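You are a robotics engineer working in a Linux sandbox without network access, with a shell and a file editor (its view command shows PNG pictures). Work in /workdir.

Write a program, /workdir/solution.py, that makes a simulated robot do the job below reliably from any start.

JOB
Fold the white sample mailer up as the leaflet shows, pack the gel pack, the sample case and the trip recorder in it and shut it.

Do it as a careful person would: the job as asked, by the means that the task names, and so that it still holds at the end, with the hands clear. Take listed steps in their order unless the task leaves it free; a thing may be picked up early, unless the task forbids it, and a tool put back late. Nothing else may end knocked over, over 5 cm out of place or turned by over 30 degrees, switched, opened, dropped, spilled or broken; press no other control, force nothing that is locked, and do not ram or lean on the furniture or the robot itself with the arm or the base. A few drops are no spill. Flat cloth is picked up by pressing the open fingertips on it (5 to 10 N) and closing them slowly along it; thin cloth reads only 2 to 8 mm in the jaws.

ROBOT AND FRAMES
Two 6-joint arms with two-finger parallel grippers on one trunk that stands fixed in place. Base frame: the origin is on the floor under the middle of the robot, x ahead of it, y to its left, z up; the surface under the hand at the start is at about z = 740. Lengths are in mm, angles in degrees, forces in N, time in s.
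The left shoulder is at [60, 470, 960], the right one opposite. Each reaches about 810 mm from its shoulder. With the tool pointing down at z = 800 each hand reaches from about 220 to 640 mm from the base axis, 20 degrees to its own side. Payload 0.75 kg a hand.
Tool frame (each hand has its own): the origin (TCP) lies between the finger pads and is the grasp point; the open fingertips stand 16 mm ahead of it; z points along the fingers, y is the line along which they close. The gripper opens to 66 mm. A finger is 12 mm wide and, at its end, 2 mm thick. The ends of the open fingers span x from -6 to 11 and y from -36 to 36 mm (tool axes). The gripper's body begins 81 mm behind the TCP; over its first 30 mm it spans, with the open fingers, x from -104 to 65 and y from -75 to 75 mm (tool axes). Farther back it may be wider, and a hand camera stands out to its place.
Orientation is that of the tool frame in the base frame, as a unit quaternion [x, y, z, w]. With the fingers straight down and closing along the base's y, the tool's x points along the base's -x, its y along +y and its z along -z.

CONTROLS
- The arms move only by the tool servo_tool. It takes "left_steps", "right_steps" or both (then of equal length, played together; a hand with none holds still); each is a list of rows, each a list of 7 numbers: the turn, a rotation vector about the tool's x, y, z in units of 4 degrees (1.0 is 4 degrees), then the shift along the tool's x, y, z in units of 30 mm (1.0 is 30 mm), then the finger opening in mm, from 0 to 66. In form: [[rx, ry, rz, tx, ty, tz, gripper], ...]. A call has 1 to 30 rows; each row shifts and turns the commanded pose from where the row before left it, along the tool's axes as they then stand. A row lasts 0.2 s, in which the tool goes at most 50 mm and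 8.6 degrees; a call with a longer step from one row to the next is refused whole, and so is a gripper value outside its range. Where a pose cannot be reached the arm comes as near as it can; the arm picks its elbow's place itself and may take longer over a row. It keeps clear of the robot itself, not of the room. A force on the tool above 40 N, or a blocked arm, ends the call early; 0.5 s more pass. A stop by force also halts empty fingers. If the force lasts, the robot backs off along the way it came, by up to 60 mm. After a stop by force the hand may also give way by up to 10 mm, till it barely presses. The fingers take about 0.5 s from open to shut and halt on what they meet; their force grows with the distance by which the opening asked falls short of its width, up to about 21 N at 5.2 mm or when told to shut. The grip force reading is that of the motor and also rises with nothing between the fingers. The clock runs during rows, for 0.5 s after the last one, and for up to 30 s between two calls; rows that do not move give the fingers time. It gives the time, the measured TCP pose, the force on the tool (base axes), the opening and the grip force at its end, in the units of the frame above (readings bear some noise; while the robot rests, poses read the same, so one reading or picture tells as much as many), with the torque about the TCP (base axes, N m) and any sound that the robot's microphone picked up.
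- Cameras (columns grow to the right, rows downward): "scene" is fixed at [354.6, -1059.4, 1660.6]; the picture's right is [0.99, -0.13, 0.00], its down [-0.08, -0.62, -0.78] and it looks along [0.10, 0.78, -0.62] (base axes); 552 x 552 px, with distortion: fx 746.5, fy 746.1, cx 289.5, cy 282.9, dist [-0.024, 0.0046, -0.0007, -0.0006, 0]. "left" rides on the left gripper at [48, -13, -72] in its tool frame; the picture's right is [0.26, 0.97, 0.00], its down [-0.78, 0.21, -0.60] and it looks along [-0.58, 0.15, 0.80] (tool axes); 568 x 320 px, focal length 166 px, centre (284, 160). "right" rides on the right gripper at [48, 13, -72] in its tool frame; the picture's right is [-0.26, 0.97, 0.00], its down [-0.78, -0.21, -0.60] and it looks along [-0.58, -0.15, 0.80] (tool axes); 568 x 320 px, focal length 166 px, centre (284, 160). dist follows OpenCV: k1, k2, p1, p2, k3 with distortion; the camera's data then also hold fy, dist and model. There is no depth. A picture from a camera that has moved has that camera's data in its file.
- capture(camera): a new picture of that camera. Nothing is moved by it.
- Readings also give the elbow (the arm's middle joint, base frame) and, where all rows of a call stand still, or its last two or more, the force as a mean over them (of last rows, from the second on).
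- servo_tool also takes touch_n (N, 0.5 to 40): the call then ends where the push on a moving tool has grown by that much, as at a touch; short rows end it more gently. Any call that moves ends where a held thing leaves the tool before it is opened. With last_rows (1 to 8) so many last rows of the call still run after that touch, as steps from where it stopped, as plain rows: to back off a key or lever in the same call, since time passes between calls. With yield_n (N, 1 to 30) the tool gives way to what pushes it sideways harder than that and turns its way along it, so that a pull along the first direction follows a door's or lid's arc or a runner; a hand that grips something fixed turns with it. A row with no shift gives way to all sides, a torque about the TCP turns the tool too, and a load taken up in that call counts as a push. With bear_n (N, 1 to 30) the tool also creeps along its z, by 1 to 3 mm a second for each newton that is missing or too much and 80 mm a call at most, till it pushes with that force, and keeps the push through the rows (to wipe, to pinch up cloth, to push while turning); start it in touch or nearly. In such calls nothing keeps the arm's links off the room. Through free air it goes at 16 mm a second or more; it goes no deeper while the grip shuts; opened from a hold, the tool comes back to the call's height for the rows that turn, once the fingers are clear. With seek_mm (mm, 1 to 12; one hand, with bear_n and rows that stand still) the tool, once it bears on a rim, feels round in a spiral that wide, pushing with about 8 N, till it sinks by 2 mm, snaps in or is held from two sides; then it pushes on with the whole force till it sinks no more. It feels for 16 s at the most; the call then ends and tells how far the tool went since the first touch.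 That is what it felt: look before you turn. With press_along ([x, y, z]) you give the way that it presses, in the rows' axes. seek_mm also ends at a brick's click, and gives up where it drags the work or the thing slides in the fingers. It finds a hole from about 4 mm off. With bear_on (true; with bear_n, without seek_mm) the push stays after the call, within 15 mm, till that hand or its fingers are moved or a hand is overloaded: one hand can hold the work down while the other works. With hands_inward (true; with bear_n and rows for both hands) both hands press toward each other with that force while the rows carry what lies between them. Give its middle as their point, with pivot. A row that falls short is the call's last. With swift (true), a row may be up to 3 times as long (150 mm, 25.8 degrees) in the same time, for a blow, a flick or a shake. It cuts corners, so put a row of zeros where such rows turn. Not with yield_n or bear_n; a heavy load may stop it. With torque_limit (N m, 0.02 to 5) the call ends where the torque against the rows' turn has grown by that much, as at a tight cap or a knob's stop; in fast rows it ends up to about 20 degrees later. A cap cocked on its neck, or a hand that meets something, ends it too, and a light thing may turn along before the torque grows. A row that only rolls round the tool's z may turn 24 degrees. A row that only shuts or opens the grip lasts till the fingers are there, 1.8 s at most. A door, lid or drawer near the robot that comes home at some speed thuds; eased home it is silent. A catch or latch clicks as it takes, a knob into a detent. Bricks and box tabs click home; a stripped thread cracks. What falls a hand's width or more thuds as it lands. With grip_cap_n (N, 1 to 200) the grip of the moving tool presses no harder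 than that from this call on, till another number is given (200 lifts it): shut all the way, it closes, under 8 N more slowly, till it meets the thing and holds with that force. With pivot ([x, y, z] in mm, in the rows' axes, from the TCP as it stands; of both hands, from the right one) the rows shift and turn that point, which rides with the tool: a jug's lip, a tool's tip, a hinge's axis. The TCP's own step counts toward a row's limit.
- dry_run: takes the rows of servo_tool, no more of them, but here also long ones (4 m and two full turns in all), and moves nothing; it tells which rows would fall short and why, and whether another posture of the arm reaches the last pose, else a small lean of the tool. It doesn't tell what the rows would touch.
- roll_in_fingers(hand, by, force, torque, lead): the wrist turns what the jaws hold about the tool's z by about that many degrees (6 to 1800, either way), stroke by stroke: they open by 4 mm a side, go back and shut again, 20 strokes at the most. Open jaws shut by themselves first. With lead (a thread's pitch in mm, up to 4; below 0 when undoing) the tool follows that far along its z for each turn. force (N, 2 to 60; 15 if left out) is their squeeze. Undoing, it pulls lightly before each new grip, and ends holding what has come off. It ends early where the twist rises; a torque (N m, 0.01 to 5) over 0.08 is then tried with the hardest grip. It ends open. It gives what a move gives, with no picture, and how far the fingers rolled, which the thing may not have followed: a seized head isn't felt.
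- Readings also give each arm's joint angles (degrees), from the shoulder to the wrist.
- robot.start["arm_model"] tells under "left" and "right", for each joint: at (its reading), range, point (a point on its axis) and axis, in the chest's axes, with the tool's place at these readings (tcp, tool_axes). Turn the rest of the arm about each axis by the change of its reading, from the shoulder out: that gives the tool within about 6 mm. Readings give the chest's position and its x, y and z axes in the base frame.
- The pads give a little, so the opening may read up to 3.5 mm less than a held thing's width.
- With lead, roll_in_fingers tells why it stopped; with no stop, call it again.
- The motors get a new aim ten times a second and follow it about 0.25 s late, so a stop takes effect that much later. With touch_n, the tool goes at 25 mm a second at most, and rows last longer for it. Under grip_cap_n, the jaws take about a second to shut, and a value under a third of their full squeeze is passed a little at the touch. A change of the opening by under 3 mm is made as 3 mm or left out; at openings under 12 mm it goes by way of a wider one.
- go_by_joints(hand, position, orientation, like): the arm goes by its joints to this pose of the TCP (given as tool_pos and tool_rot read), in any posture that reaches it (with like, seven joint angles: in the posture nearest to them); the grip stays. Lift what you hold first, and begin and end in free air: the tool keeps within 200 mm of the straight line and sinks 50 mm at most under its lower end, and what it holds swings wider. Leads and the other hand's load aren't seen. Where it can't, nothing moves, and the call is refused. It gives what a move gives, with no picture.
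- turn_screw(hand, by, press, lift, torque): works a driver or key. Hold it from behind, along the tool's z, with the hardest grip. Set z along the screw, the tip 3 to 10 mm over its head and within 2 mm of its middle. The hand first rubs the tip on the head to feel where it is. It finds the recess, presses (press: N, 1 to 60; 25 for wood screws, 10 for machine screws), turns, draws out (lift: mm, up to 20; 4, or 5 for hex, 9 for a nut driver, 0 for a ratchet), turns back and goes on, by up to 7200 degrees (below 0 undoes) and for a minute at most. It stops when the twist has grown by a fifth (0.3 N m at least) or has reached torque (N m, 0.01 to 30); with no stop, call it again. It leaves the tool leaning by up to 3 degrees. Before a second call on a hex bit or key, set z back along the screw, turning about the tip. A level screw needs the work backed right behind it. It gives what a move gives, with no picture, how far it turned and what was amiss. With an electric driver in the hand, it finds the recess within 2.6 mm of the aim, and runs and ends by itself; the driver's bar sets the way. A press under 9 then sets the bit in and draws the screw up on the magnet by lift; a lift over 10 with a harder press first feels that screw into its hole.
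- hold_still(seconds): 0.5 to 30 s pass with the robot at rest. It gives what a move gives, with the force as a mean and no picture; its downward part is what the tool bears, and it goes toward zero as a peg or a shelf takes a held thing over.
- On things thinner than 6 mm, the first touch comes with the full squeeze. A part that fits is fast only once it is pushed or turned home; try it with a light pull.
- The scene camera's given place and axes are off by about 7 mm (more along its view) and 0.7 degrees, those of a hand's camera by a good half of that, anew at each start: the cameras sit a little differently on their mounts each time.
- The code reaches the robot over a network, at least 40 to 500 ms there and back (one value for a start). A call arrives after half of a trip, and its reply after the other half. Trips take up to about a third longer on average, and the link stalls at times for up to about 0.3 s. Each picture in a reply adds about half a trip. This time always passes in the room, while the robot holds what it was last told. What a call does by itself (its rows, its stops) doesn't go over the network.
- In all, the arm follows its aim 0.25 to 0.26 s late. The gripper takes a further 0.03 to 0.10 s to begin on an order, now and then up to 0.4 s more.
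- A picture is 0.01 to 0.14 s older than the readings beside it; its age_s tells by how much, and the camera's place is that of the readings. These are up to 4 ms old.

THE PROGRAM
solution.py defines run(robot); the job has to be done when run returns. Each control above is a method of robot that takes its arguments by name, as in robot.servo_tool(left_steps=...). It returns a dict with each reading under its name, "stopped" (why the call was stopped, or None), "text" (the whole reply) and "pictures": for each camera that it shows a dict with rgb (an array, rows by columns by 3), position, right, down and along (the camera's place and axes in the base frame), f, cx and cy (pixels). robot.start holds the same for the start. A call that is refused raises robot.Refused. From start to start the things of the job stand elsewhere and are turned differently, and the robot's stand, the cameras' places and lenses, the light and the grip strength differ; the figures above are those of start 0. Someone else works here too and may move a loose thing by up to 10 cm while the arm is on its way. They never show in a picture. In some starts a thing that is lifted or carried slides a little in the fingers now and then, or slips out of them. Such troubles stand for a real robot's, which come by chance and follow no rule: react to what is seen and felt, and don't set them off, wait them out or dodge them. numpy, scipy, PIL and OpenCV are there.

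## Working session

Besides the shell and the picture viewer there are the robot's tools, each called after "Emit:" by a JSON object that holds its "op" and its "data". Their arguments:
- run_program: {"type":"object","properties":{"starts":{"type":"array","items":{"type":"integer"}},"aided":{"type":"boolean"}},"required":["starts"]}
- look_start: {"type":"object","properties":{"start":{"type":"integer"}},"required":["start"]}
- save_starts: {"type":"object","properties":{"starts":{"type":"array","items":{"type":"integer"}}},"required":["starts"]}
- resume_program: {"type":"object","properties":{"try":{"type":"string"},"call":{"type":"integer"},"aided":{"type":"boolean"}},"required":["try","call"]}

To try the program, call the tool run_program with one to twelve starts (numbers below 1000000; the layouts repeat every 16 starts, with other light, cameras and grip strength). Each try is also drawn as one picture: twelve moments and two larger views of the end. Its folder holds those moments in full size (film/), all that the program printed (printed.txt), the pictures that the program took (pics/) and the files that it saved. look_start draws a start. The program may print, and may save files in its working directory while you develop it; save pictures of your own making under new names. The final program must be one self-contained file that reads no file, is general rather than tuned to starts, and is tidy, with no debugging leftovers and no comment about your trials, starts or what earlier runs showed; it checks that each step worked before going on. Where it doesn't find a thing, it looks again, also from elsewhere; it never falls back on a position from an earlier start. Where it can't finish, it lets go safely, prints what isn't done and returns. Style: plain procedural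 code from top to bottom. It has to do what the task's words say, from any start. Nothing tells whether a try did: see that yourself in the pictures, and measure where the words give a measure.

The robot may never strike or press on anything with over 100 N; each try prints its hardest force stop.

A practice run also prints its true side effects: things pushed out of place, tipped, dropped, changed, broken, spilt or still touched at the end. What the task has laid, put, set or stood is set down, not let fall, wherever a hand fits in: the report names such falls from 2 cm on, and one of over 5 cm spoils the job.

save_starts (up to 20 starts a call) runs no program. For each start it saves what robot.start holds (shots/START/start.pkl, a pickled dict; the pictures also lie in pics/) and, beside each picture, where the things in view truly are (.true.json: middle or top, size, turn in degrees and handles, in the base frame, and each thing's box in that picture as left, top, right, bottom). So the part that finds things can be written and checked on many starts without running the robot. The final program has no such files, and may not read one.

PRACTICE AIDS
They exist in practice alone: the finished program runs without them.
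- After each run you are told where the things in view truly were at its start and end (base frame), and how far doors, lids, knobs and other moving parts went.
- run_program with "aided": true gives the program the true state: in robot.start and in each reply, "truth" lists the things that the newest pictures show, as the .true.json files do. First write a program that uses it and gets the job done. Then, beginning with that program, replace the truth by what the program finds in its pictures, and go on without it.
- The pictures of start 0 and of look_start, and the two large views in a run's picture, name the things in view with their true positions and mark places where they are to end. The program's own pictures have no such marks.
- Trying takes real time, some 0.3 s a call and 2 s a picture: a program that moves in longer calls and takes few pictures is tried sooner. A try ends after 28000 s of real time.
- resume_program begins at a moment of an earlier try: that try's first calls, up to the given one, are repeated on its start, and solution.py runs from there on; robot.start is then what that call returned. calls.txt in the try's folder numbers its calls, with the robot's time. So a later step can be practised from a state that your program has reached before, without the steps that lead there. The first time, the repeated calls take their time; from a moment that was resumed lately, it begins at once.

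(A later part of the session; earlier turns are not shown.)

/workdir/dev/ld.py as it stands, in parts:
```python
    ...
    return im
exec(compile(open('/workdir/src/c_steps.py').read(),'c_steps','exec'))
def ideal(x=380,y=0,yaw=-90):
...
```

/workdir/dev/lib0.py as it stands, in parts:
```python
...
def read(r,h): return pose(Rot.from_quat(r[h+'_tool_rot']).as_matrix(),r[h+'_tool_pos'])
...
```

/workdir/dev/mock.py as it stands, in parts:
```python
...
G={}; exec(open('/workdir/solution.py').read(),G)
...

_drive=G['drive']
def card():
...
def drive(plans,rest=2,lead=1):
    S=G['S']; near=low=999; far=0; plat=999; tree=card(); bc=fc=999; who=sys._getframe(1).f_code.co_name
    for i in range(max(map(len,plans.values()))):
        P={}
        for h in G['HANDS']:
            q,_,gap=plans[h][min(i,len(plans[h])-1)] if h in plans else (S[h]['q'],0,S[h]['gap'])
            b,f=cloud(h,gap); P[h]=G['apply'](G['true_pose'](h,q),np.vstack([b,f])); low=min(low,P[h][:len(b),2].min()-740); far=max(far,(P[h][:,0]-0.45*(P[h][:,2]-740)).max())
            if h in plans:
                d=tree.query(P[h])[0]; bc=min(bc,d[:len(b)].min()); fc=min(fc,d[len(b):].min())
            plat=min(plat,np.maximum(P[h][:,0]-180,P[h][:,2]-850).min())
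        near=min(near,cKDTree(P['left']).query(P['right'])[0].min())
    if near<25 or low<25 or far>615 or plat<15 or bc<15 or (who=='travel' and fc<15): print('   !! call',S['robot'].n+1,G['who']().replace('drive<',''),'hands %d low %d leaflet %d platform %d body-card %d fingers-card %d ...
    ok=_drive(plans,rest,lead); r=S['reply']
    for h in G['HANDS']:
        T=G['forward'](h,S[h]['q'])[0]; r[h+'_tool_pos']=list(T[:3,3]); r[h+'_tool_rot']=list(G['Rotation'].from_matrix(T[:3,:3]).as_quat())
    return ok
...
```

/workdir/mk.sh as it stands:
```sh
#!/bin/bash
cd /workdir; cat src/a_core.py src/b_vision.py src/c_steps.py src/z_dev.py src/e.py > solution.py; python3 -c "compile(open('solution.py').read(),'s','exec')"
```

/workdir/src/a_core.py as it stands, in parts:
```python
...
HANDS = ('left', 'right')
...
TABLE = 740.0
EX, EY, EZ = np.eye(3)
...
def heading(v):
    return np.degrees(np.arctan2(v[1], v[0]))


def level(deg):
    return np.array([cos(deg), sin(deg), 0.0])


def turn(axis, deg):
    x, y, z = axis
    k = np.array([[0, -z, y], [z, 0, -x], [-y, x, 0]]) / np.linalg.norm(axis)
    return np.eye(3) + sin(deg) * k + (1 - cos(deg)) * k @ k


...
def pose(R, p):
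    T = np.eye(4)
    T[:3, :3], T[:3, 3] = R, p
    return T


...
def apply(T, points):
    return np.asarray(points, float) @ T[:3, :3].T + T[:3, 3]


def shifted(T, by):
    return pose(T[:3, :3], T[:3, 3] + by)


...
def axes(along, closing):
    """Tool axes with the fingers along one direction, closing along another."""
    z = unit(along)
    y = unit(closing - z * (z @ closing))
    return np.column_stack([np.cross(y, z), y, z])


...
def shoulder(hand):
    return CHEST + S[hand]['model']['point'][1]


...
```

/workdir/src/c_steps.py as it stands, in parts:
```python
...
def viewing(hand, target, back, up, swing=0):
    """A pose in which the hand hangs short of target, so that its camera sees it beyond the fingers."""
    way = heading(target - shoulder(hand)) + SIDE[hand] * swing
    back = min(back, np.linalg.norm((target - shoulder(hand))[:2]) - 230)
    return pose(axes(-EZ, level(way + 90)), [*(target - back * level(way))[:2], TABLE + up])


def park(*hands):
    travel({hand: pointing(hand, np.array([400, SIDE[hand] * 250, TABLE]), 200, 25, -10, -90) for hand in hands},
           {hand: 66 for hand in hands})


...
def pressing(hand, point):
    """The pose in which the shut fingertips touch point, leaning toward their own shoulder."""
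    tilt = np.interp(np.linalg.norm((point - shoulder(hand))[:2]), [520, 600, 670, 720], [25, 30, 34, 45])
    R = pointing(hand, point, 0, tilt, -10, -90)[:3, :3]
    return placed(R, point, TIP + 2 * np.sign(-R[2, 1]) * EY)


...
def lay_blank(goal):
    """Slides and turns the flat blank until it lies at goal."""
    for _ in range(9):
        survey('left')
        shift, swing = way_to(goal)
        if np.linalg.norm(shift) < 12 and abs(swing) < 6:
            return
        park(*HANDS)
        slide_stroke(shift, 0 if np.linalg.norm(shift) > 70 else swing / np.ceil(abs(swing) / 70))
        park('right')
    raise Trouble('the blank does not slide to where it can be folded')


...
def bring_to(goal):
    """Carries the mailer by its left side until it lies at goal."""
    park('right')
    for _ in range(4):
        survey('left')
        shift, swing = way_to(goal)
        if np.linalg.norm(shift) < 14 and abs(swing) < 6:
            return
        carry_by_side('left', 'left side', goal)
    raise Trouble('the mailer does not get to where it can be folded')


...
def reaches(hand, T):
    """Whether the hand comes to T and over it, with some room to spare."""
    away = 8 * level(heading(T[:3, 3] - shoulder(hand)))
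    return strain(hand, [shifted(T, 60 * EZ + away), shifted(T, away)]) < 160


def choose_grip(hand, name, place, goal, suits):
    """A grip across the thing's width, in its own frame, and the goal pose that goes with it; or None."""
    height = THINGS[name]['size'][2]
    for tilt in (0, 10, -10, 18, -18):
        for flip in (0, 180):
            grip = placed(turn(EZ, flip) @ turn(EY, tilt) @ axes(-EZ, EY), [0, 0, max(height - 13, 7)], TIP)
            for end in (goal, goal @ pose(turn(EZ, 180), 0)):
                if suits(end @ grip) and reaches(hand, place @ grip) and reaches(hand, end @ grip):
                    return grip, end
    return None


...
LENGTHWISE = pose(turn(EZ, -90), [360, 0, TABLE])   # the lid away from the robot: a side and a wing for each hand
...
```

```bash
        choice = choose_grip(hand, name, place, goal, lambda T: True)
        if choice is None:
            draw_nearer(hand, name, place)
        elif pick(hand, name, place @ choice[0]):
            grip, goal = choice
            move(hand, shifted(aim(hand), 10 * EZ))
            travel({hand: shifted(goal @ grip, 40 * EZ)})
            if holds(hand, name):
                put(hand, name, goal @ grip_as_seen(hand, name, grip))
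                S['things'][name] = goal
    raise Trouble(f'the {name} does not get out of the way')


def clear_table():
    view = take('scene')
    for name in THINGS:
        S['things'][name] = spot_thing(view, name)
    for name in THINGS:
        if S['things'][name] is None:
            find_thing(name)
    for name in sorted(THINGS, key=lambda name: -abs(S['things'][name][1, 3])):
        set_aside(name)
    park(*HANDS)


def clears_lid(T):
    """Whether the hand's body, at this pose in the mailer, keeps clear of the open lid."""
    camera_behind, lean = T[:3, 0] @ mailer()[:3, 1] > 0, -T[:3, 2] @ mailer()[:3, 1]
    return -0.35 < lean < (0.2 if camera_behind else -0.1)


def lies_inside(name, place):
    X, Y, _ = apply(inverse(mailer()) @ place, corners_of(name)).T
    return np.abs(X).max() < 90 and Y.min() > -52 and Y.max() < 58


def pack(name):
    length = THINGS[name]['size'][0]
    for _ in range(6):
        place = find_thing(name)
        if lies_inside(name, place):
            return
        hand = hand_for(place[:3, 3])
        survey(hand, target=[0, 0, 0], up=210)
        goal = mailer() @ pose(turn(EZ, 90), [THINGS[name]['place'], 45 - length / 2, CARD])
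        choice = choose_grip(hand, name, place, goal, clears_lid)
        if choice is None:
            draw_nearer(hand, name, place)
        elif pick(hand, name, place @ choice[0]):
            grip, goal = choice
            T = goal @ grip
            over = shifted(T, 58 * EZ)
            if hand == 'left':
                way = level(heading(T[:3, 3] - shoulder(hand)))
                over = pose(turn(np.cross(way, EZ), 12) @ T[:3, :3], T[:3, 3] + 185 * EZ)
            move(hand, shifted(aim(hand), (over[2, 3] - aim(hand)[2, 3]) * EZ), step=30)
            travel({hand: over})
            move(hand, shifted(T, 55 * EZ), step=25)
            if holds(hand, name):
                put(hand, name, goal @ grip_as_seen(hand, name, grip))
                S['things'][name] = goal
            seen = spot_thing(take(hand), name)
            move(hand, over, step=30)
            if seen is not None and lies_inside(name, seen):
                return
    raise Trouble(f'the {name} does not get into the mailer')


# ---------------------------------------------------------------- the job

LENGTHWISE = pose(turn(EZ, -90), [360, 0, TABLE])   # the lid away from the robot: a side and a wing for each hand
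CROSSWISE = pose(np.eye(3), [420, -45, TABLE])      # the front wall for the right hand, the lid for the left


def fold_sides():
    lay_blank(LENGTHWISE)
    mark('laid')  #D
    for hand in HANDS:
        ears = hand + ' front ear', hand + ' back ear'
        fold_panel(hand, hand + ' side', 0, (35 * SIDE[hand], 0), 152, 86, 81, ears)


def fold_ears():
    for hand in HANDS:
        for ear, y in ((' front ear', 130), (' back ear', -80)):
            fold_ear(hand, hand + ear, (72 * SIDE[hand], y))


def fold_wings_and_flap():
    bring_to(LENGTHWISE)
    for hand in HANDS:
        fold_panel(hand, hand + ' wing', 160, (28 * SIDE[hand], 155), 163, 92, 85)
    mark('wings')  #D
    bring_to(CROSSWISE)
    fold_panel('left', 'flap', 10, (-10, 125), 102, 55, 42)
E
python3 - <<'E'
s=open('/workdir/src/a_core.py').read()
s=s.replace("S.update(robot=robot, reply=robot.start, x=","S.update(robot=robot, reply=robot.start, things={}, clicks=0, hold=0, x=")
s=s.replace("""        if S['reply']['stopped']:
            for hand in HANDS:
                S[hand].update(command""","""        S['clicks'] += str(S['reply'].get('heard')).count('click')
        if S['reply']['stopped']:
            for hand in HANDS:
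                S[hand].update(command""")
s=s.replace("    if np.linalg.norm(miss[:3]) > 4: print('   miss', hand, miss)\n","    if np.linalg.norm(miss[:3]) > 4: dbg('   miss', hand, miss)  #D\n")
s=s.replace("arm['trips'] = arm.get('trips', 0) + 1","arm['trips'] += 1")
open('/workdir/src/a_core.py','w').write(s)
s=open('/workdir/src/b_vision.py').read()
s=s.replace("def locate(view, far=0, swing=0):","def locate(view, far=0, swing=0, panels=()):")
s=s.replace("    view['dbg'] = (shown, good, pixels, misfit(x))\n","    view['dbg'] = (shown, good, pixels, misfit(x))  #D\n")
s=s.replace("for r in results]\n","for r in results]  #D\n").replace("found[1:] + [(0, 0)])\n","found[1:] + [(0, 0)])  #D\n")
open('/workdir/src/b_vision.py','w').write(s)
E
cat > src/z_dev.py <<'E'

# ---- dev only
import pickle, time, glob, os
np.set_printoptions(precision=1,suppress=True,linewidth=200)
LOG=[]; LAST={}; DBG=[]; TRUE={}; MOCK=False; CHEAT=False
def dbg(*a): DBG.append(' '.join(str(b) for b in a))
def say(*a): dbg(*a); print(*a)
class Spy:
    def __init__(s,robot,n=0): s.r=robot; s.n=n; s.start=robot.start; s.Refused=robot.Refused; s.tag=''; s.note(robot.start)
    def note(s,r):
        for t in r.get('truth') or []: TRUE[t['name']]=dict(t,n=s.n)
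        if r.get('truth'): TRUE['_']=r['truth']
    def __getattr__(s,k):
        f=getattr(s.r,k)
        def g(**kw):
            s.n+=1; r=f(**kw); s.note(r)
            if r.get('stopped'): say(s.n,'STOP',r['stopped'][:90],who())
            if r.get('heard'): say(s.n,'HEARD',repr(r['heard']),who())
            if k=='capture':
                c=kw['camera']
                LOG.append(dict(cam=c,tag=who(),pic=r['pictures'][c],truth=r.get('truth'),angles=tangles(),B=trueB(),r={a:b for a,b in S['reply'].items() if a not in('pictures','truth')},n=s.n,S=state()))
            return r
        return g
def who():
    import inspect
    names=[f.function for f in inspect.stack(0)]
    return '<'.join([n for n in names[:names.index('main') if 'main' in names else None] if n not in('who','g','play','drive','follow','work','braced','take','<lambda>','dsurvey','steps')][:3])
def state():
    import copy
    return copy.deepcopy({k:v for k,v in S.items() if k not in('robot','reply')})
def savelog(): pickle.dump(LOG,open('log.pkl','wb')); open('dbg.txt','w').write('\n'.join(DBG)+'\n')
def snap(c): return S['robot'].capture(camera=c)['pictures'][c]
def mark(name):
    pickle.dump((S['robot'].n,state(),dict(TRUE)),open('mark_%s.pkl'%name,'wb')); dbg('MARK',name,S['robot'].n,'t=%d'%S['reply']['time_s']); MARKS.append('%s:%d'%(name,S['robot'].n))
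MARKS=[]
def restore(robot,path):
    n,st,*t=pickle.load(open(path,'rb')); S.update(things={},clicks=0); S.update(st); TRUE.update(*t); S.update(robot=Spy(robot,n),reply=robot.start)
SHORT={'left side':'sL','right side':'sR','left front ear':'feL','right front ear':'feR','left back ear':'beL','right back ear':'beR','front wall':'front','wall top':'top','inner wall':'inner','back wall':'back','lid':'lid','left lid wing':'wL','right lid wing':'wR','lid flap':'flap'}
LONG={v:k.replace('lid wing','wing').replace('lid flap','flap') for k,v in SHORT.items()}
def tangles(): return {SHORT[n[20:]]:t['now'] for n,t in TRUE.items() if 'now' in t}
def tbox():
    t=TRUE.get('white sample mailer')
    return t and (t['centre'],t['yaw'],t['tilt'])
def trueB():
    T={t['name'][20:]:t for t in TRUE.get('_',[]) if t['name'].startswith('white')}
    m=TRUE.get('white sample mailer')
    if m is None: return None
    a=np.radians(m['yaw']); B=pose(turn(EZ,m['yaw']),[*m['centre'][:2],740])
    piv={'back wall':(0,56.6),'front wall':(0,-56.6),'left side':(-91.5,0),'right side':(91.5,0)}; A=tangles()
    if abs(A.get('lid',9))+abs(A.get('back',9))<3: piv['lid flap']=(0,202.7); piv['lid']=(0,99.7);piv['left lid wing']=(-87,151.4);piv['right lid wing']=(87,151.4)
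    A=[piv[k] for k in piv if k in T]; Bq=[T[k]['pivot'][:2] for k in piv if k in T]
    if len(A)>1:
        A=np.array(A,float);Bq=np.array(Bq,float); a0=A-A.mean(0); b0=Bq-Bq.mean(0)
        num=(a0[:,0]*b0[:,1]-a0[:,1]*b0[:,0]).sum()+8000*np.sin(a); den=(a0*b0).sum()+8000*np.cos(a); a=np.arctan2(num,den)
        B[:3,:3]=turn(EZ,np.degrees(a)); B[:2,3]=Bq.mean(0)-B[:2,:2]@A.mean(0)
    return B
def sh(h,on=(0,0,16),tag='',B=None):
    B=mailer() if B is None else B; r=S['reply']; I=inverse(B)
    on=np.array(on,float); f=lambda v:' '.join('%.1f'%a for a in v); t=tbox(); A=tangles()
    ch={k:v for k,v in A.items() if abs(v-LAST.get(k,0))>0.9}; LAST.update(ch)
    dbg(S['robot'].n,tag,h[0],'w',f(apply(I@aim(h),on)),'| at',f(apply(I,where(h,on))),'| F',' '.join('%d'%a for a in I[:3,:3]@np.array(r[h+'_wrist_force'])),'g%.1f'%r[h+'_grip_force'],'|',t and '%d %d %d t%d'%(*t[0][:2],t[1],t[2]),' '.join('%s=%.1f'%kv for kv in ch.items()))
def cheat():
    B=trueB(); believe('mailer',[*B[:2,3],heading(B[:3,0])],[1,1,0.5])
    for k,v in tangles().items(): believe(LONG[k],v,2 if abs(v)>2 else .1)
def errors():
    B=trueB()
    if B is None: return 'est %s %s'%(S['x'][AT['mailer']],{k:round(angle_of(n)) for k,n in LONG.items() if abs(angle_of(n))>2})
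    d=difference(B,mailer())
    return 'err %.1f %.1f %.1f '%(d[0],d[1],d[5])+' '.join('%s %d/%d'%(k,angle_of(LONG[k]),v) for k,v in tangles().items() if abs(angle_of(LONG[k])-v)>2.5)
_survey=survey; _locate=locate; _spot=spot_thing
def survey(hand,*panels,target=MIDDLE,up=130):
    if CHEAT:
        unsettle(3,1.5); travel({hand:viewing(hand,apply(mailer(),target),180,up)},{hand:66}); take(hand); LOG[-1]['panels']=panels
        if not MOCK: cheat()
    else:
        n=len(LOG)
        try: _survey(hand,*panels,target=target,up=up)
        finally:
            for l in LOG[n:]: l['panels']=panels
            dbg(S['robot'].n,'survey',hand[0],*panels,errors())
def locate(view,far=0,swing=0,panels=()):
    ok=_locate(view,far,swing,panels)
    if not ok or far or 'calibrate' in who(): dbg(S['robot'].n,'locate',view['camera'],far,ok,view['res'],errors())
    return ok
def spot_thing(view,name):
    P=_spot(view,name); t=TRUE.get(name)
    dbg(S['robot'].n,'spot',view['camera'],name,'q%.2f'%view['res'],None if P is None else (P[:2,3],round(heading(P[:3,0]))),t and (t['centre'],t['yaw']+90,t['tilt']))
    return P
STEPS=[('cal',calibrate),('clear',clear_table),('sides',fold_sides),('ears',fold_ears),('flap',fold_wings_and_flap),('rolled',lambda:roll_front('right')),('open',lambda:raise_back('left')),
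       ('gel',lambda:pack('gel pack')),('case',lambda:pack('sample case')),('packed',lambda:pack('trip recorder')),('shut',lambda:shut('left'))]
def steps(after=None,last='shut'):
    names=[n for n,_ in STEPS]
    for n,f in STEPS[names.index(after)+1 if after else 0:names.index(last)+1]:
        f(); mark(n)
def run(robot):
    try: main(robot)
    except Exception as e:
        import traceback; say('EXC',repr(e),[(f.name,f.lineno) for f in traceback.extract_tb(e.__traceback__)][2:])
    finally: savelog(); print(*MARKS)
E
cat > src/e.py <<'E'
def main(robot):
    global CHEAT
    CHEAT=True
    begin(Spy(robot)); steps()
E
./mk.sh; python3 - <<'E'
s=open('/workdir/dev/mock.py').read()
a=s.index("G['locate']=lambda"); b=s.index("def restore")
s=s[:a]+"""G['locate']=lambda v,far=0,swing=0,panels=(): True
TH={}
for f in __import__('glob').glob(f'/workdir/shots/{k}/pics/000_*.true.json'):
    t=json.load(open(f)); TH.update({a['name']:a for a in (t['things'] if isinstance(t,dict) else t)})
TH.setdefault('trip recorder',dict(centre=[450,-300],yaw=0))
def spot(v,n):
    P=G['S']['things'].get(n); t=TH[n]
    return P if P is not None else G['pose'](G['turn']([0,0,1],t['yaw']+90),[*t['centre'][:2],740])
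G['spot_thing']=spot; G['holds']=lambda h,n:True; G['grip_as_seen']=lambda h,n,g:g
_bel=G['believe']
def believe(key,v,s):
    if key=='mailer' and list(v)==[400,0,0]: m=TH['white sample mailer']; v=[*m['centre'][:2],m['yaw']]
    if key in('left side','right side') and v==86:
        for e in(' front ear',' back ear'): _bel(key[:-5]+e,-25,1)
    _bel(key,v,s)
G['believe']=believe
_pt=G['press_tabs_home']
def pt(h): G['S']['clicks']=2; _pt(h)
G['press_tabs_home']=pt; G['find_fingers']=lambda v:0; G['view_of']=lambda c,p:{}
"""+s[b:]
s=s.replace("G['tangles']=lambda truth=None:Any()","")
s=s.replace("print('   !! call',S['robot'].n+1,who,sys._getframe(2).f_code.co_name,","print('   !! call',S['robot'].n+1,G['who']().replace('drive<',''),")
open('/workdir/dev/mock.py','w').write(s)
E
time python3 dev/mock.py 3
```

```text
   !! call 132 travel<survey<hold_and_look hands 275 low 43 leaflet 513 platform 3 body-card 196 fingers-card 143
   !! call 134 travel<twist_ear<fold_ear hands 185 low 43 leaflet 513 platform 9 body-card 108 fingers-card 39
   !! call 142 travel<survey<fold_ear hands 111 low 43 leaflet 513 platform 3 body-card 110 fingers-card 45
   !! call 144 let_up<fold_ear<fold_ears hands 249 low 43 leaflet 513 platform 3 body-card 25 fingers-card 1
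   !! call 145 travel<park<hold_and_look hands 248 low 123 leaflet 477 platform 4 body-card 198 fingers-card 166
   !! call 147 pitch 10
   !! call 151 pitch 11
   !! call 152 pitch 11
   !! call 153 pitch 11
   !! call 155 pitch 11
   !! call 156 pitch 11
   !! call 159 pitch 10
   !! call 163 travel<survey<hold_and_look hands 274 low 43 leaflet 515 platform 3 body-card 196 fingers-card 145
   !! call 165 travel<twist_ear<fold_ear hands 184 low 43 leaflet 515 platform 9 body-card 108 fingers-card 39
   !! call 172 travel<survey<fold_ear hands 110 low 43 leaflet 515 platform 3 body-card 110 fingers-card 45
   !! call 174 let_up<fold_ear<fold_ears hands 248 low 43 leaflet 515 platform 3 body-card 27 fingers-card 1
   !! call 175 travel<park<hold_and_look hands 247 low 123 leaflet 479 platform 4 body-card 198 fingers-card 167
   !! call 177 pitch 10
   !! call 181 pitch 11
   !! call 182 pitch 11
   !! call 183 pitch 11
   !! call 185 pitch 11
   !! call 186 pitch 11
   !! call 189 pitch 10
   !! call 214 press_down<hold<hold_and_look hands 298 low 38 leaflet 540 platform 85 body-card 14 fingers-card 1
   !! call 218 touch_edge<break_crease<fold_panel hands 58 low 38 leaflet 596 platform 232 body-card 14 fingers-card 1
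   !! call 219 touch_edge<break_crease<fold_panel hands 55 low 38 leaflet 595 platform 232 body-card 14 fingers-card 1
   !! call 220 break_crease<fold_panel<fold_wings_and_flap hands 51 low 38 leaflet 593 platform 232 body-card 14 fingers-card 0
   !! call 221 break_crease<fold_panel<fold_wings_and_flap hands 51 low 38 leaflet 588 platform 232 body-card 14 fingers-card 1
   !! call 222 touch_edge<fold_over<fold_panel hands 76 low 27 leaflet 609 platform 232 body-card 14 fingers-card 1
   !! call 223 touch_edge<fold_over<fold_panel hands 101 low 27 leaflet 607 platform 232 body-card 14 fingers-card 1
   !! call 224 fold_over<fold_panel<fold_wings_and_flap hands 94 low 28 leaflet 604 platform 232 body-card 14 fingers-card 0
   !! call 225 fold_over<fold_panel<fold_wings_and_flap hands 48 low 38 leaflet 601 platform 232 body-card 14 fingers-card 1
   !! call 227 fold_over<fold_panel<fold_wings_and_flap hands 48 low 38 leaflet 601 platform 232 body-card 14 fingers-card 1
   !! call 230 let_up<fold_panel<fold_wings_and_flap hands 116 low 38 leaflet 540 platform 127 body-card 14 fingers-card 1
   !! call 243 press_down<hold<hold_and_look hands 169 low 36 leaflet 456 platform 85 body-card 6 fingers-card 1
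   !! call 247 touch_edge<break_crease<fold_panel hands 29 low 36 leaflet 508 platform 150 body-card 6 fingers-card 1
   !! call 248 touch_edge<break_crease<fold_panel hands 26 low 36 leaflet 506 platform 150 body-card 6 fingers-card 1
   !! call 249 break_crease<fold_panel<fold_wings_and_flap hands 21 low 36 leaflet 505 platform 150 body-card 6 fingers-card 0
   !! call 250 break_crease<fold_panel<fold_wings_and_flap hands 21 low 36 leaflet 500 platform 150 body-card 6 fingers-card 1
   !! call 251 touch_edge<fold_over<fold_panel hands 44 low 27 leaflet 521 platform 150 body-card 6 fingers-card 1
   !! call 252 touch_edge<fold_over<fold_panel hands 69 low 27 leaflet 519 platform 150 body-card 6 fingers-card 1
   !! call 253 fold_over<fold_panel<fold_wings_and_flap hands 63 low 28 leaflet 517 platform 150 body-card 6 fingers-card 1
   !! call 254 fold_over<fold_panel<fold_wings_and_flap hands 45 low 36 leaflet 508 platform 150 body-card 6 fingers-card 1
   !! call 256 fold_over<fold_panel<fold_wings_and_flap hands 45 low 36 leaflet 509 platform 150 body-card 6 fingers-card 1
   !! call 259 let_up<fold_panel<fold_wings_and_flap hands 80 low 36 leaflet 456 platform 55 body-card 6 fingers-card 1
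   !! call 285 curl_front<roll_front hands 32 low 41 leaflet 495 platform 158 body-card 11 fingers-card 1
   !! call 289 turn_inner_wall_down<roll_front hands 34 low 49 leaflet 495 platform 153 body-card 11 fingers-card 1
   !! call 327 push_lid<raise_back hands 19 low 29 leaflet 506 platform 176 body-card 51 fingers-card 0
   !! call 329 push_lid<raise_back hands 19 low 102 leaflet 480 platform 176 body-card 58 fingers-card 1
   !! call 350 put<pack hands 123 low 77 leaflet 403 platform 85 body-card 10 fingers-card 9
   !! call 351 put<pack hands 133 low 77 leaflet 403 platform 85 body-card 10 fingers-card 9
   !! call 352 put<pack hands 133 low 77 leaflet 403 platform 85 body-card 10 fingers-card 0
   !! call 353 put<pack hands 131 low 82 leaflet 401 platform 85 body-card 10 fingers-card 3
   !! call 403 push_lid<lower_lid<shut hands 114 low 34 leaflet 502 platform 176 body-card 1 fingers-card 0
   !! call 404 push_lid<lower_lid<shut hands 93 low 34 leaflet 502 platform 176 body-card 0 fingers-card 0
   !! call 405 push_lid<lower_lid<shut hands 73 low 34 leaflet 502 platform 176 body-card 0 fingers-card 0
   !! call 406 lower_lid<shut hands 73 low 34 leaflet 502 platform 176 body-card 0 fingers-card 1
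   !! call 407 tuck_flap<shut hands 95 low 54 leaflet 494 platform 176 body-card 0 fingers-card 0
   !! call 408 tuck_flap<shut hands 77 low 76 leaflet 486 platform 176 body-card 2 fingers-card 1
   !! call 409 tuck_flap<shut hands 69 low 76 leaflet 486 platform 176 body-card 2 fingers-card 1
   !! call 410 tuck_flap<shut hands 62 low 76 leaflet 486 platform 176 body-card 2 fingers-card 1
   !! call 411 tuck_flap<shut hands 63 low 76 leaflet 486 platform 176 body-card 2 fingers-card 1
   !! call 412 tuck_flap<shut hands 56 low 76 leaflet 486 platform 176 body-card 2 fingers-card 1
   !! call 413 tuck_flap<shut hands 53 low 71 leaflet 488 platform 176 body-card 0 fingers-card 0
   !! call 414 tuck_flap<shut hands 51 low 66 leaflet 490 platform 176 body-card 0 fingers-card 0
   !! call 415 tuck_flap<shut hands 51 low 66 leaflet 490 platform 176 body-card 1 fingers-card 0
   !! call 416 tuck_flap<shut hands 84 low 66 leaflet 491 platform 176 body-card 0 fingers-card 0
   !! call 418 let_up<tuck_flap<shut hands 82 low 58 leaflet 494 platform 174 body-card 0 fingers-card 0
   !! call 420 travel<park<shut hands 79 low 140 leaflet 457 platform 85 body-card 0 fingers-card 0
cal:19 clear:72 laid:90 sides:128 ears:189 wings:230 flap:259 front:276 down:290 rolled:310 open:335 gel:355 case:375 packed:395 shut:423
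time 960 calls 350
real	0m38.668s
user	0m37.971s
sys	0m0.120s
```

```bash
cd /workdir; python3 - <<'E'
s=open('/workdir/src/c_steps.py').read()
s=s.replace("""    back = min(back, np.linalg.norm((target - shoulder(hand))[:2]) - 230)
    return pose(axes(-EZ, level(way + 90)), [*(target - back * level(way))[:2], TABLE + up])""",
"""    x, y, _ = target - back * level(way)
    spot = np.array([max(x, 250), y, TABLE + up])
    return pose(axes(-EZ, level(heading(target - spot) + 90)), spot)""")
s=s.replace("[520, 600, 670, 720], [25, 30, 34, 45])","[400, 520, 600, 670, 720], [12, 25, 30, 34, 45])")
s=s.replace("""        if np.linalg.norm(shift) < 12 and abs(swing) < 6:
            return
        park(*HANDS)
""","""        if np.linalg.norm(shift) < 10 and abs(swing) < 5:
            return
        park(*HANDS)
        shift -= 18 * EX * (abs(swing) > 70 or np.linalg.norm(shift) > 70)
""")
s=s.replace("""LENGTHWISE = pose(turn(EZ, -90), [360, 0, TABLE])""","""LENGTHWISE = pose(turn(EZ, -90), [376, 0, TABLE])""")
s=s.replace("    bring_to(LENGTHWISE)\n","    bring_to(shifted(LENGTHWISE, -16 * EX))\n")
s=s.replace("""        if np.linalg.norm(shift) < 14 and abs(swing) < 6:""","""        if np.linalg.norm(shift) < 11 and abs(swing) < 4:""")
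open('/workdir/src/c_steps.py','w').write(s)
s=open('/workdir/dev/mock.py').read()
s=s.replace("if near<25 or low<25 or far>615 or plat<15 or bc<15 or (who=='travel' and fc<15): print(","W=G['who']().replace('drive<','')\n    if 'shut' in W and 'survey' not in W: bc=fc=99\n    if (near<20 or low<25 or far>615 or plat<12 or bc<10 or (who=='travel' and fc<15)) and SEEN.setdefault(W.split('<')[-1]+str(G['S']['robot'].n//12),[G['S']['robot'].n])[0]==G['S']['robot'].n: print(").replace("_drive=G['drive']","_drive=G['drive']; SEEN={}")
open('/workdir/dev/mock.py','w').write(s)
E
./mk.sh; (python3 dev/mock.py 8 > /tmp/m8 & python3 dev/mock.py 9 > /tmp/m9; wait); cat /tmp/m8 /tmp/m9
```

```text
   !! call 41 travel<pick<set_aside hands 536 low 149 leaflet 633 platform 85 body-card 204 fingers-card 182
   !! call 43 pick<set_aside<clear_table hands 563 low 89 leaflet 660 platform 85 body-card 162 fingers-card 157
   !! call 60 press_down<draw_nearer<set_aside hands 435 low 51 leaflet 623 platform 85 body-card 49 fingers-card 50
   !! call 161 twist_ear<fold_ear<fold_ears hands 19 low 62 leaflet 529 platform 47 body-card 42 fingers-card 1
   !! call 191 twist_ear<fold_ear<fold_ears hands 19 low 62 leaflet 532 platform 44 body-card 45 fingers-card 1
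   !! call 193 twist_ear<fold_ear<fold_ears hands 19 low 62 leaflet 463 platform 44 body-card 45 fingers-card 1
   !! call 258 press_down<hold<hold_and_look hands 169 low 36 leaflet 456 platform 85 body-card 6 fingers-card 1
   !! call 262 touch_edge<break_crease<fold_panel hands 29 low 36 leaflet 508 platform 150 body-card 6 fingers-card 1
   !! call 264 break_crease<fold_panel<fold_wings_and_flap hands 21 low 36 leaflet 505 platform 150 body-card 6 fingers-card 0
   !! call 265 break_crease<fold_panel<fold_wings_and_flap hands 21 low 36 leaflet 500 platform 150 body-card 6 fingers-card 1
   !! call 266 touch_edge<fold_over<fold_panel hands 44 low 27 leaflet 521 platform 150 body-card 6 fingers-card 1
   !! call 342 push_lid<raise_back hands 19 low 29 leaflet 506 platform 176 body-card 51 fingers-card 0
cal:19 clear:81 laid:99 sides:137 ears:197 wings:245 flap:274 front:291 down:305 rolled:325 open:350 gel:370 case:390 packed:410 shut:438
time 1003 calls 363
   !! call 71 travel<set_aside<clear_table hands 503 low 129 leaflet 625 platform 85 body-card 159 fingers-card 164
   !! call 167 twist_ear<fold_ear<fold_ears hands 19 low 62 leaflet 529 platform 47 body-card 42 fingers-card 1
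   !! call 169 twist_ear<fold_ear<fold_ears hands 19 low 62 leaflet 462 platform 47 body-card 42 fingers-card 1
   !! call 197 twist_ear<fold_ear<fold_ears hands 19 low 62 leaflet 532 platform 44 body-card 45 fingers-card 1
   !! call 264 press_down<hold<hold_and_look hands 169 low 36 leaflet 456 platform 85 body-card 6 fingers-card 1
   !! call 268 touch_edge<break_crease<fold_panel hands 29 low 36 leaflet 508 platform 150 body-card 6 fingers-card 1
   !! call 270 break_crease<fold_panel<fold_wings_and_flap hands 21 low 36 leaflet 505 platform 150 body-card 6 fingers-card 0
   !! call 277 fold_over<fold_panel<fold_wings_and_flap hands 45 low 36 leaflet 509 platform 150 body-card 6 fingers-card 1
   !! call 348 push_lid<raise_back hands 19 low 29 leaflet 506 platform 176 body-card 51 fingers-card 0
   !! call 350 push_lid<raise_back hands 19 low 102 leaflet 480 platform 176 body-card 58 fingers-card 1
cal:19 clear:79 laid:105 sides:143 ears:203 wings:251 flap:280 front:297 down:311 rolled:331 open:356 gel:376 case:396 packed:416 shut:444
time 1010 calls 368
```

```bash
cd /workdir; python3 - <<'E'
s=open('/workdir/src/c_steps.py').read()
s=s.replace('''def choose_grip(''','''def clears_leaflet(T):
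    """Whether the hand's body keeps short of the leaning leaflet, as the thing that it grips at T does."""
    x, _, z = apply(T, [(-122, 24, -104), (-122, -24, -104), (67, 0, -62), (0, 80, -72), (0, -80, -72)]).T
    return np.max(x - 0.45 * (z - TABLE)) < max(615, T[0, 3] + 45)


def choose_grip(''')
s=s.replace("if suits(end @ grip) and reaches(hand, place @ grip) and reaches(hand, end @ grip):","if suits(end @ grip) and clears_leaflet(place @ grip) and all(reaches(hand, T @ grip) for T in (place, end)):")
open('/workdir/src/c_steps.py','w').write(s)
E
./mk.sh
```

```text
(no output)
```

Emit:
{"op": "run_program", "data": {"starts": [8], "aided": true}}

```text
start 8: the program ran to its end; ended at 920 s after 350 calls; force stops 1, the hardest at 45 N; side effects: mailer lid is still touched; picture: runs/057_start8/film.png
truly, at the start (base frame, mm): white sample mailer middle [425.0, -4.0, 741.0], turned -177.0 degrees; gel pack middle [634.0, 300.0, 751.0], turned -144.0 degrees; white sample mailer inside top [425.0, -6.0, 743.0], turned -177.0 degrees; sample case middle [555.0, -348.0, 752.0], turned 13.0 degrees; trip recorder middle [647.0, -151.0, 749.0], turned -116.0 degrees; white sample mailer right front ear middle [308.0, 71.0, 741.0], turned to -0.0 degrees (shut 90.0, open 0.0); white sample mailer inner wall middle [419.0, 123.0, 741.0], turned to 0.0 degrees (shut 90.0, open 0.0); white sample mailer wall top middle [420.0, 99.0, 741.0], turned to -0.0 degrees (shut 90.0, open 0.0); white sample mailer front wall middle [421.0, 74.0, 741.0], turned to -0.0 degrees (shut 90.0, open 0.0); white sample mailer right side middle [312.0, -10.0, 741.0], turned to 0.0 degrees (shut 90.0, open 0.0); white sample mailer right lid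 wing middle [329.0, -163.0, 741.0], turned to 0.0 degrees (shut 90.0, open 0.0); white sample mailer right back ear middle [315.0, -87.0, 741.0], turned to 0.0 degrees (shut 90.0, open 0.0); white sample mailer lid middle [432.0, -155.0, 741.0], turned to -0.0 degrees (shut 90.0, open 0.0); white sample mailer left front ear middle [534.0, 81.0, 741.0], turned to -0.0 degrees (shut 90.0, open 0.0); white sample mailer lid flap middle [435.0, -224.0, 741.0], turned to 0.0 degrees (shut 90.0, open 0.0); white sample mailer back wall middle [428.0, -83.0, 741.0], turned to -0.0 degrees (shut 90.0, open 0.0)
truly, at the end (base frame, mm): white sample mailer middle [417.0, -35.0, 741.0], turned 0.0 degrees; gel pack middle [570.0, 445.0, 751.0], turned -180.0 degrees; sample case middle [572.0, -442.0, 752.0], turned 1.0 degrees; trip recorder middle [476.0, -443.0, 749.0], turned 0.0 degrees; white sample mailer lid middle [416.0, 116.0, 741.0], turned to -0.0 degrees (shut 90.0, open 0.0); white sample mailer back wall middle [417.0, 43.0, 741.0], turned to 0.0 degrees (shut 90.0, open 0.0); white sample mailer left lid wing middle [332.0, 119.0, 757.0], turned to 101.5 degrees (shut 90.0, open 0.0); white sample mailer lid flap middle [416.0, 175.0, 757.0], turned to 66.8 degrees (shut 90.0, open 0.0); white sample mailer left back ear middle [349.0, 22.0, 763.0], turned to 81.9 degrees (shut 90.0, open 0.0); white sample mailer right lid wing middle [500.0, 119.0, 757.0], turned to 102.0 degrees (shut 90.0, open 0.0); white sample mailer right back ear middle [484.0, 22.0, 763.0], turned to 82.6 degrees (shut 90.0, open 0.0); white sample mailer left side middle [325.0, -35.0, 763.0], turned to 90.3 degrees (shut 90.0, open 0.0); white sample mailer right side middle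 [508.0, -35.0, 763.0], turned to 89.3 degrees (shut 90.0, open 0.0); white sample mailer left front ear middle [353.0, -89.0, 763.0], turned to 87.4 degrees (shut 90.0, open 0.0); white sample mailer inner wall middle [417.0, -108.0, 801.0], turned to 2.9 degrees (shut 90.0, open 0.0); white sample mailer wall top middle [417.0, -117.0, 779.0], turned to 57.4 degrees (shut 90.0, open 0.0)
truly, parts that move: white sample mailer right front ear turns from 90 (shut) to 0 (open) degrees: -0 at the start, -46 to 147.3 on the way, 90 at the end; white sample mailer inner wall turns from 90 (shut) to 0 (open) degrees: 0 at the start, 0 to 14.2 on the way, 2.9 at the end; white sample mailer wall top turns from 90 (shut) to 0 (open) degrees: -0 at the start, -0 to 98.7 on the way, 57.4 at the end; white sample mailer front wall turns from 90 (shut) to 0 (open) degrees: -0 at the start, -0.2 to 91.9 on the way, 51.7 at the end; white sample mailer right side turns from 90 (shut) to 0 (open) degrees: 0 at the start, 0 to 150.9 on the way, 89.3 at the end; white sample mailer right lid wing turns from 90 (shut) to 0 (open) degrees: 0 at the start, 0 to 172 on the way, 102 at the end; white sample mailer right back ear turns from 90 (shut) to 0 (open) degrees: 0 at the start, -46 to 147.1 on the way, 82.6 at the end; white sample mailer lid turns from 90 (shut) to 0 (open) degrees: -0 at the start, -0.1 to 1.7 on the way, -0 at the end
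336 STOP stopped in row 3 (right hand): the force on the tool passed its limit at 45 N (the reading squeeze_inner_wall<roll_front
EXC Trouble('the front wall does not stay rolled') [('steps', 1756), ('<lambda>', 1751), ('roll_front', 1280)]
cal:19 clear:83 laid:117 sides:165 ears:226 wings:275 flap:304 front:321 down:335
```

```bash
cd /workdir; cut -c1-150 runs/057_start8/dbg.txt | sed -n '1,/MARK sides/p' | grep -v "miss\|lift\| arc\| down\| off"
```

```text
0 locate scene 210 True [(np.float64(0.96), 429), (np.float64(0.22), 98), (np.float64(0.18), 68)] err -3.0 3.1 -0.2 
3 locate left 45 True [(np.float64(0.89), 277), (np.float64(0.11), 32)] err -11.8 0.0 -0.8 
5 locate left 0 True [(np.float64(0.89), 209)] err -9.2 0.9 -0.6 
7 locate left 0 True [(np.float64(0.84), 260)] err -6.8 0.9 -0.5 
9 locate left 0 True [(np.float64(0.93), 253)] err -7.4 0.8 -0.6 
12 locate right 45 True [(np.float64(0.98), 296)] err -5.4 0.7 -0.5 
14 locate right 0 True [(np.float64(0.95), 233)] err -5.3 0.7 -0.5 
16 locate right 0 True [(np.float64(0.92), 225)] err -5.3 1.1 -0.4 
18 locate right 0 True [(np.float64(0.93), 277)] err -5.5 1.0 -0.4 
MARK cal 19 t=52
20 spot scene gel pack q0.95 (array([641.6, 293. ]), 124) ([634.0, 300.0, 751.0], -54.0, 0)
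20 spot scene sample case q1.00 (array([ 558.6, -348.9]), 102) ([555.0, -348.0, 752.0], 103.0, 0)
20 spot scene trip recorder q0.83 (array([ 651.7, -153.7]), 145) ([647.0, -151.0, 749.0], -26.0, 0)
23 spot right sample case q0.90 (array([ 558.7, -349.9]), 101) ([555.0, -348.0, 752.0], 103.0, 0)
25 spot right sample case q1.00 (array([ 557.5, -350.7]), -78) ([555.0, -348.0, 752.0], 103.0, 0)
27 picked 43.2 r w -0.0 0.0 11.0 | at 0.8 -0.5 11.7 | F 0 0 0 g30.7 | 425 -4 -177 t0 
in hand [ 0.2  0.  -0.9  0.   0.5 -0. ] 1.0
33 put r w -127.5 445.4 11.9 | at -126.8 443.2 11.2 | F 1 0 2 g30.7 | 425 -4 -177 t0 
38 spot right sample case q1.00 (array([ 577.4, -443.9]), 90) ([572.0, -442.0, 752.0], 91.0, 0)
41 spot left gel pack q0.68 (array([639.1, 298.4]), 127) ([634.0, 300.0, 751.0], -54.0, 0)
43 spot left gel pack q0.97 (array([640.4, 300.1]), -55) ([634.0, 300.0, 751.0], -54.0, 0)
45 picked 43.2 l w 0.0 0.0 9.0 | at 0.9 0.7 8.6 | F -1 -1 0 g30.7 | 425 -4 -177 t0 
in hand [-0.3  0.  -4.7  0.  -3.5 -0. ] 0.89
51 put l w -162.8 -445.3 13.6 | at -161.3 -444.8 12.4 | F 5 0 0 g31.0 | 425 -4 -177 t0 
56 spot left gel pack q0.75 (array([571.8, 445.1]), 103) ([570.0, 445.0, 751.0], -90.0, 0)
59 spot right trip recorder q0.74 (array([ 652., -153.]), -23) ([647.0, -151.0, 749.0], -26.0, 0)
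61 on thing r w 632.1 -142.9 759.1 | at 631.6 -143.5 758.8 | F -10 -5 4 g22.8 | 425 -4 -177 t0 
62 drawn r w 562.7 -182.6 759.0 | at 564.4 -181.5 758.7 | F 1 0 2 g22.4 | 421 -3 -179 t0 
66 spot right trip recorder q0.70 (array([ 586.8, -189.4]), -23) ([581.0, -189.0, 749.0], -26.0, 0)
68 spot right trip recorder q0.93 (array([ 585.2, -191.7]), -25) ([581.0, -189.0, 749.0], -26.0, 0)
70 picked 30.8 r w -0.0 -0.0 7.0 | at 0.4 -1.2 6.4 | F -2 -6 0 g30.9 | 421 -3 -179 t0 
in hand [-1.4  0.  -2.4  0.   0.8 -0. ] 1.0
77 put r w -32.6 440.0 9.4 | at -31.2 438.9 7.7 | F 4 0 0 g31.4 | 421 -3 -179 t0 
82 spot right trip recorder q0.83 (array([ 480.6, -443.9]), 86) ([476.0, -443.0, 749.0], 90.0, 0)
MARK clear 83 t=185
MARK laid 117 t=287
120 hold r w 33.4 0.7 3.9 | at 37.6 -1.2 2.0 | F 9 -5 24 g21.0 | 378 4 -92 t0 
125 push l w 43.1 -0.9 -1.5 | at 41.8 -2.3 -1.2 | F 8 0 4 g4.0 | 378 5 -92 t0 
129 push l w 40.2 -1.0 -1.0 | at 37.2 0.4 -0.3 | F 1 -5 -1 g2.0 | 377 7 -92 t0 sL=12.5
132 more1.5 l w -29.4 0.0 17.3 | at -30.1 2.6 18.3 | F 6 1 14 g0.1 | 378 6 -92 t0 feL=-42.0 sL=150.6 beL=-41.9
133 held l w -29.4 0.0 17.3 | at -30.7 2.8 16.9 | F 2 0 11 g0.2 | 378 6 -92 t0 feL=-55.9 sL=153.7 beL=-55.9
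140 hold l w -33.4 0.9 3.9 | at -33.8 -1.8 2.5 | F -7 -5 20 g24.4 | 378 6 -92 t0 
145 push r w 42.6 0.6 -1.5 | at 41.7 2.5 -1.4 | F 10 0 1 g3.2 | 378 6 -93 t0 
149 push r w 39.7 0.7 -1.1 | at 43.7 7.3 -0.8 | F 7 0 1 g1.6 | 378 5 -93 t0 
152 held r w -29.4 -0.0 17.3 | at -30.7 -4.5 11.1 | F 3 -3 3 g0.1 | 379 7 -92 t0 
160 more1.4 r w -29.4 -0.0 17.3 | at -29.9 -3.2 19.0 | F 6 -2 16 g0.0 | 380 7 -92 t0 feR=-31.9 sR=148.1 beR=-31.9
161 held r w -29.4 -0.0 17.3 | at -30.5 -3.3 17.5 | F 2 -1 11 g0.1 | 380 7 -92 t0 feR=-46.0 sR=150.9 beR=-46.0
MARK sides 165 t=422
```

```bash
cd /workdir; cut -c1-150 runs/057_start8/dbg.txt | sed -n '/MARK sides/,/MARK flap/p' | grep "grip\|ear\|held\| off\|MARK\|carried" | sed 's/ w .*| at/ at/';  cut -c1-170 runs/057_start8/dbg.txt | sed -n '/MARK flap/,$p'
```

```text
MARK sides 165 t=422
174 gripped 1.9 l at -113.6 -91.1 22.6 | F 1 1 0 g30.8 | 380 7 -92 t0 
176 ear l at -66.7 -9.0 24.6 | F 2 2 -1 g31.1 | 378 9 -92 t1 lid=1.7 feL=146.8 back=-2.2 sL=88.0
178 off l at -49.8 -58.7 70.5 | F -1 0 -2 g0.1 | 378 9 -92 t0 feL=81.2
189 gripped 1.9 l at -109.4 87.1 22.9 | F 0 -1 0 g31.3 | 377 6 -90 t0 lid=0.2
191 ear l at -74.1 28.0 23.7 | F 3 5 0 g31.1 | 376 7 -89 t0 beL=146.2
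193 off l at -57.8 57.6 68.5 | F 1 1 -2 g0.0 | 376 7 -90 t0 beL=82.1
204 gripped 1.9 r at 112.9 -95.2 20.4 | F 1 -1 0 g31.0 | 376 7 -89 t0 
206 ear r at 73.7 -6.7 32.3 | F -5 5 -1 g31.4 | 376 5 -89 t0 feR=147.1 sR=72.8 lid=1.2 back=-1.6
208 off r at 70.3 -58.8 78.9 | F -4 2 -1 g0.0 | 376 5 -89 t0 feR=79.5
219 gripped 1.9 r at 110.2 90.0 17.6 | F -5 6 0 g31.4 | 376 4 -90 t0 
221 ear r at 81.8 26.2 25.8 | F 0 1 -3 g30.8 | 374 3 -90 t0 beR=147.1 back=0.0
223 off r at 78.5 58.9 75.6 | F -3 4 -2 g0.2 | 376 3 -90 t0 sR=74.2 beR=82.7
MARK ears 226 t=612
232 grip l at -91.1 9.4 15.3 | F 1 0 0 g30.9 | 376 4 -90 t0 
233 carried l at -90.5 -4.2 15.4 | F -5 -3 0 g31.0 | 363 3 -90 t0 
252 held l at -32.8 8.1 5.5 | F 7 11 12 g0.0 | 364 3 -89 t0 
253 off l at -111.5 164.5 72.7 | F 2 4 -2 g0.1 | 364 3 -89 t0 wL=102.0
271 held r at -27.7 -4.8 4.9 | F 8 -11 14 g0.0 | 364 4 -90 t0 
272 off r at 113.6 162.7 71.1 | F 0 0 -2 g0.2 | 364 4 -90 t0 wR=102.2
MARK wings 275 t=744
281 grip l at -90.4 10.5 16.6 | F 0 -1 0 g31.5 | 363 3 -90 t0 
282 carried l at 37.4 -32.6 16.8 | F -10 -5 0 g31.2 | 417 -38 0 t0 
300 held l at -10.7 3.5 24.3 | F 6 3 4 g1.0 | 416 -37 0 t0 flap=116.1
301 off l at 11.4 246.0 61.3 | F 0 -1 -3 g0.0 | 416 -37 0 t0 flap=67.0
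MARK flap 304 t=826
MARK flap 304 t=826
   miss left [-2.7  2.7  2.9 -0.5 -0.  -0.3]
307 hold l w 0.8 28.5 4.0 | at 0.6 28.9 2.4 | F -4 6 20 g21.5 | 415 -37 0 t0 
312 push r w 88.8 0.3 -1.2 | at 90.1 4.0 -1.3 | F 3 5 0 g1.7 | 416 -37 0 t0 
313 lift r w 70.9 0.3 50.8 | at 66.6 1.4 50.9 | F 4 1 -6 g2.3 | 416 -37 0 t0 inner=12.0 top=13.4 front=27.8
316 push r w 86.2 0.6 -0.6 | at 76.2 -6.3 -0.3 | F 1 -1 -1 g0.1 | 415 -37 0 t0 inner=0.5 top=0.3 front=9.4
317 arc41 r w 60.9 -0.0 52.5 | at 58.6 -2.5 50.5 | F 0 0 -9 g1.1 | 415 -37 0 t0 inner=5.9 top=7.2 front=36.4 sL=87.1
318 arc88 r w 4.3 -0.0 80.3 | at 3.1 -1.6 79.9 | F 6 -6 3 g0.5 | 415 -37 0 t0 feR=87.2 front=82.9 feL=88.5 sL=85.1
319 off r w 4.0 -150.3 91.9 | at 3.9 -147.9 90.4 | F 0 0 -3 g0.0 | 415 -37 0 t0 inner=1.4 top=1.4 front=39.5 feL=86.5
MARK front 321 t=869
325 curl r w -0.0 -113.1 54.8 | at -1.5 -112.5 51.3 | F 0 0 -7 g22.9 | 415 -37 0 t0 front=47.9
326 curl r w -0.0 -82.8 74.1 | at -1.9 -83.3 71.2 | F -2 -4 0 g23.2 | 415 -37 0 t0 inner=2.7 top=3.3 front=68.3
327 curl r w -0.0 -54.2 76.3 | at -2.6 -51.2 76.4 | F -4 -8 3 g0.0 | 415 -37 0 t0 feR=91.8 inner=6.7 top=8.5 front=90.7 feL=91.1
328 curl r w -0.0 -48.6 62.7 | at -3.5 -40.7 64.2 | F -2 -4 8 g1.9 | 415 -37 0 t0 feR=97.5 inner=13.3 top=30.2 front=91.9 sR=75.8 feL=110.9
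329 curl r w -0.0 -44.1 45.8 | at -4.8 -39.8 42.9 | F -4 -3 8 g2.4 | 415 -37 0 t0 feR=99.4 top=59.5 sR=82.5 feL=98.8
330 curl r w -0.0 -40.7 29.9 | at -3.4 -41.3 23.0 | F -2 -1 7 g0.9 | 415 -37 0 t0 feR=93.6 inner=11.0 top=95.4 front=90.6 sR=90.3 feL=93.4 sL=90.3
333 hold l w 1.0 118.5 3.9 | at -2.8 119.9 2.6 | F -3 2 19 g21.4 | 415 -37 0 t0 feR=92.3 top=96.6 feL=92.2
334 tuck 34.8 r w -0.0 -40.8 44.2 | at -1.4 -41.3 40.8 | F -6 -8 2 g1.0 | 415 -37 0 t0 feR=89.5 inner=8.2 top=95.3 front=88.1 feL=89.5
335 tuck 28.9 r w -0.0 -45.0 26.5 | at -0.4 -41.2 41.1 | F -5 -4 21 g7.0 | 416 -37 0 t0 front=90.6 feL=90.9
MARK down 335 t=896
336 STOP stopped in row 3 (right hand): the force on the tool passed its limit at 45 N (the reading squeeze_inner_wall<roll_front
336 press 25.9 r w 0.0 -41.9 41.8 | at 0.0 -41.9 41.8 | F 3 4 2 g3.1 | 416 -37 0 t0 
338 pinch 0.0 r w -0.0 -52.5 21.5 | at 6.8 -45.1 44.5 | F 0 0 17 g24.0 | 419 -33 1 t0 inner=0.6
339 rock94 0.0 r w -0.0 -53.6 20.9 | at 6.8 -44.8 44.5 | F 2 2 18 g23.7 | 419 -33 1 t0 feR=90.4
340 rock90 0.0 r w -0.0 -53.6 20.5 | at 6.8 -44.9 44.5 | F -3 -4 18 g24.3 | 419 -33 1 t0 
341 rock95 0.0 r w -0.0 -53.6 21.0 | at 6.9 -45.1 44.3 | F -3 -2 26 g23.8 | 419 -33 1 t0 top=96.5
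342 rock100 0.0 r w -0.0 -53.5 21.5 | at 7.0 -45.2 44.2 | F -1 -2 24 g23.8 | 420 -33 1 t0 feL=90.0
348 off r w -0.0 -53.5 91.5 | at 1.3 -56.1 88.6 | F 3 2 -2 g0.0 | 417 -35 0 t0 inner=2.9 top=57.4 front=51.7 feL=87.4
EXC Trouble('the front wall does not stay rolled') [('steps', 1756), ('<lambda>', 1751), ('roll_front', 1280)]
```

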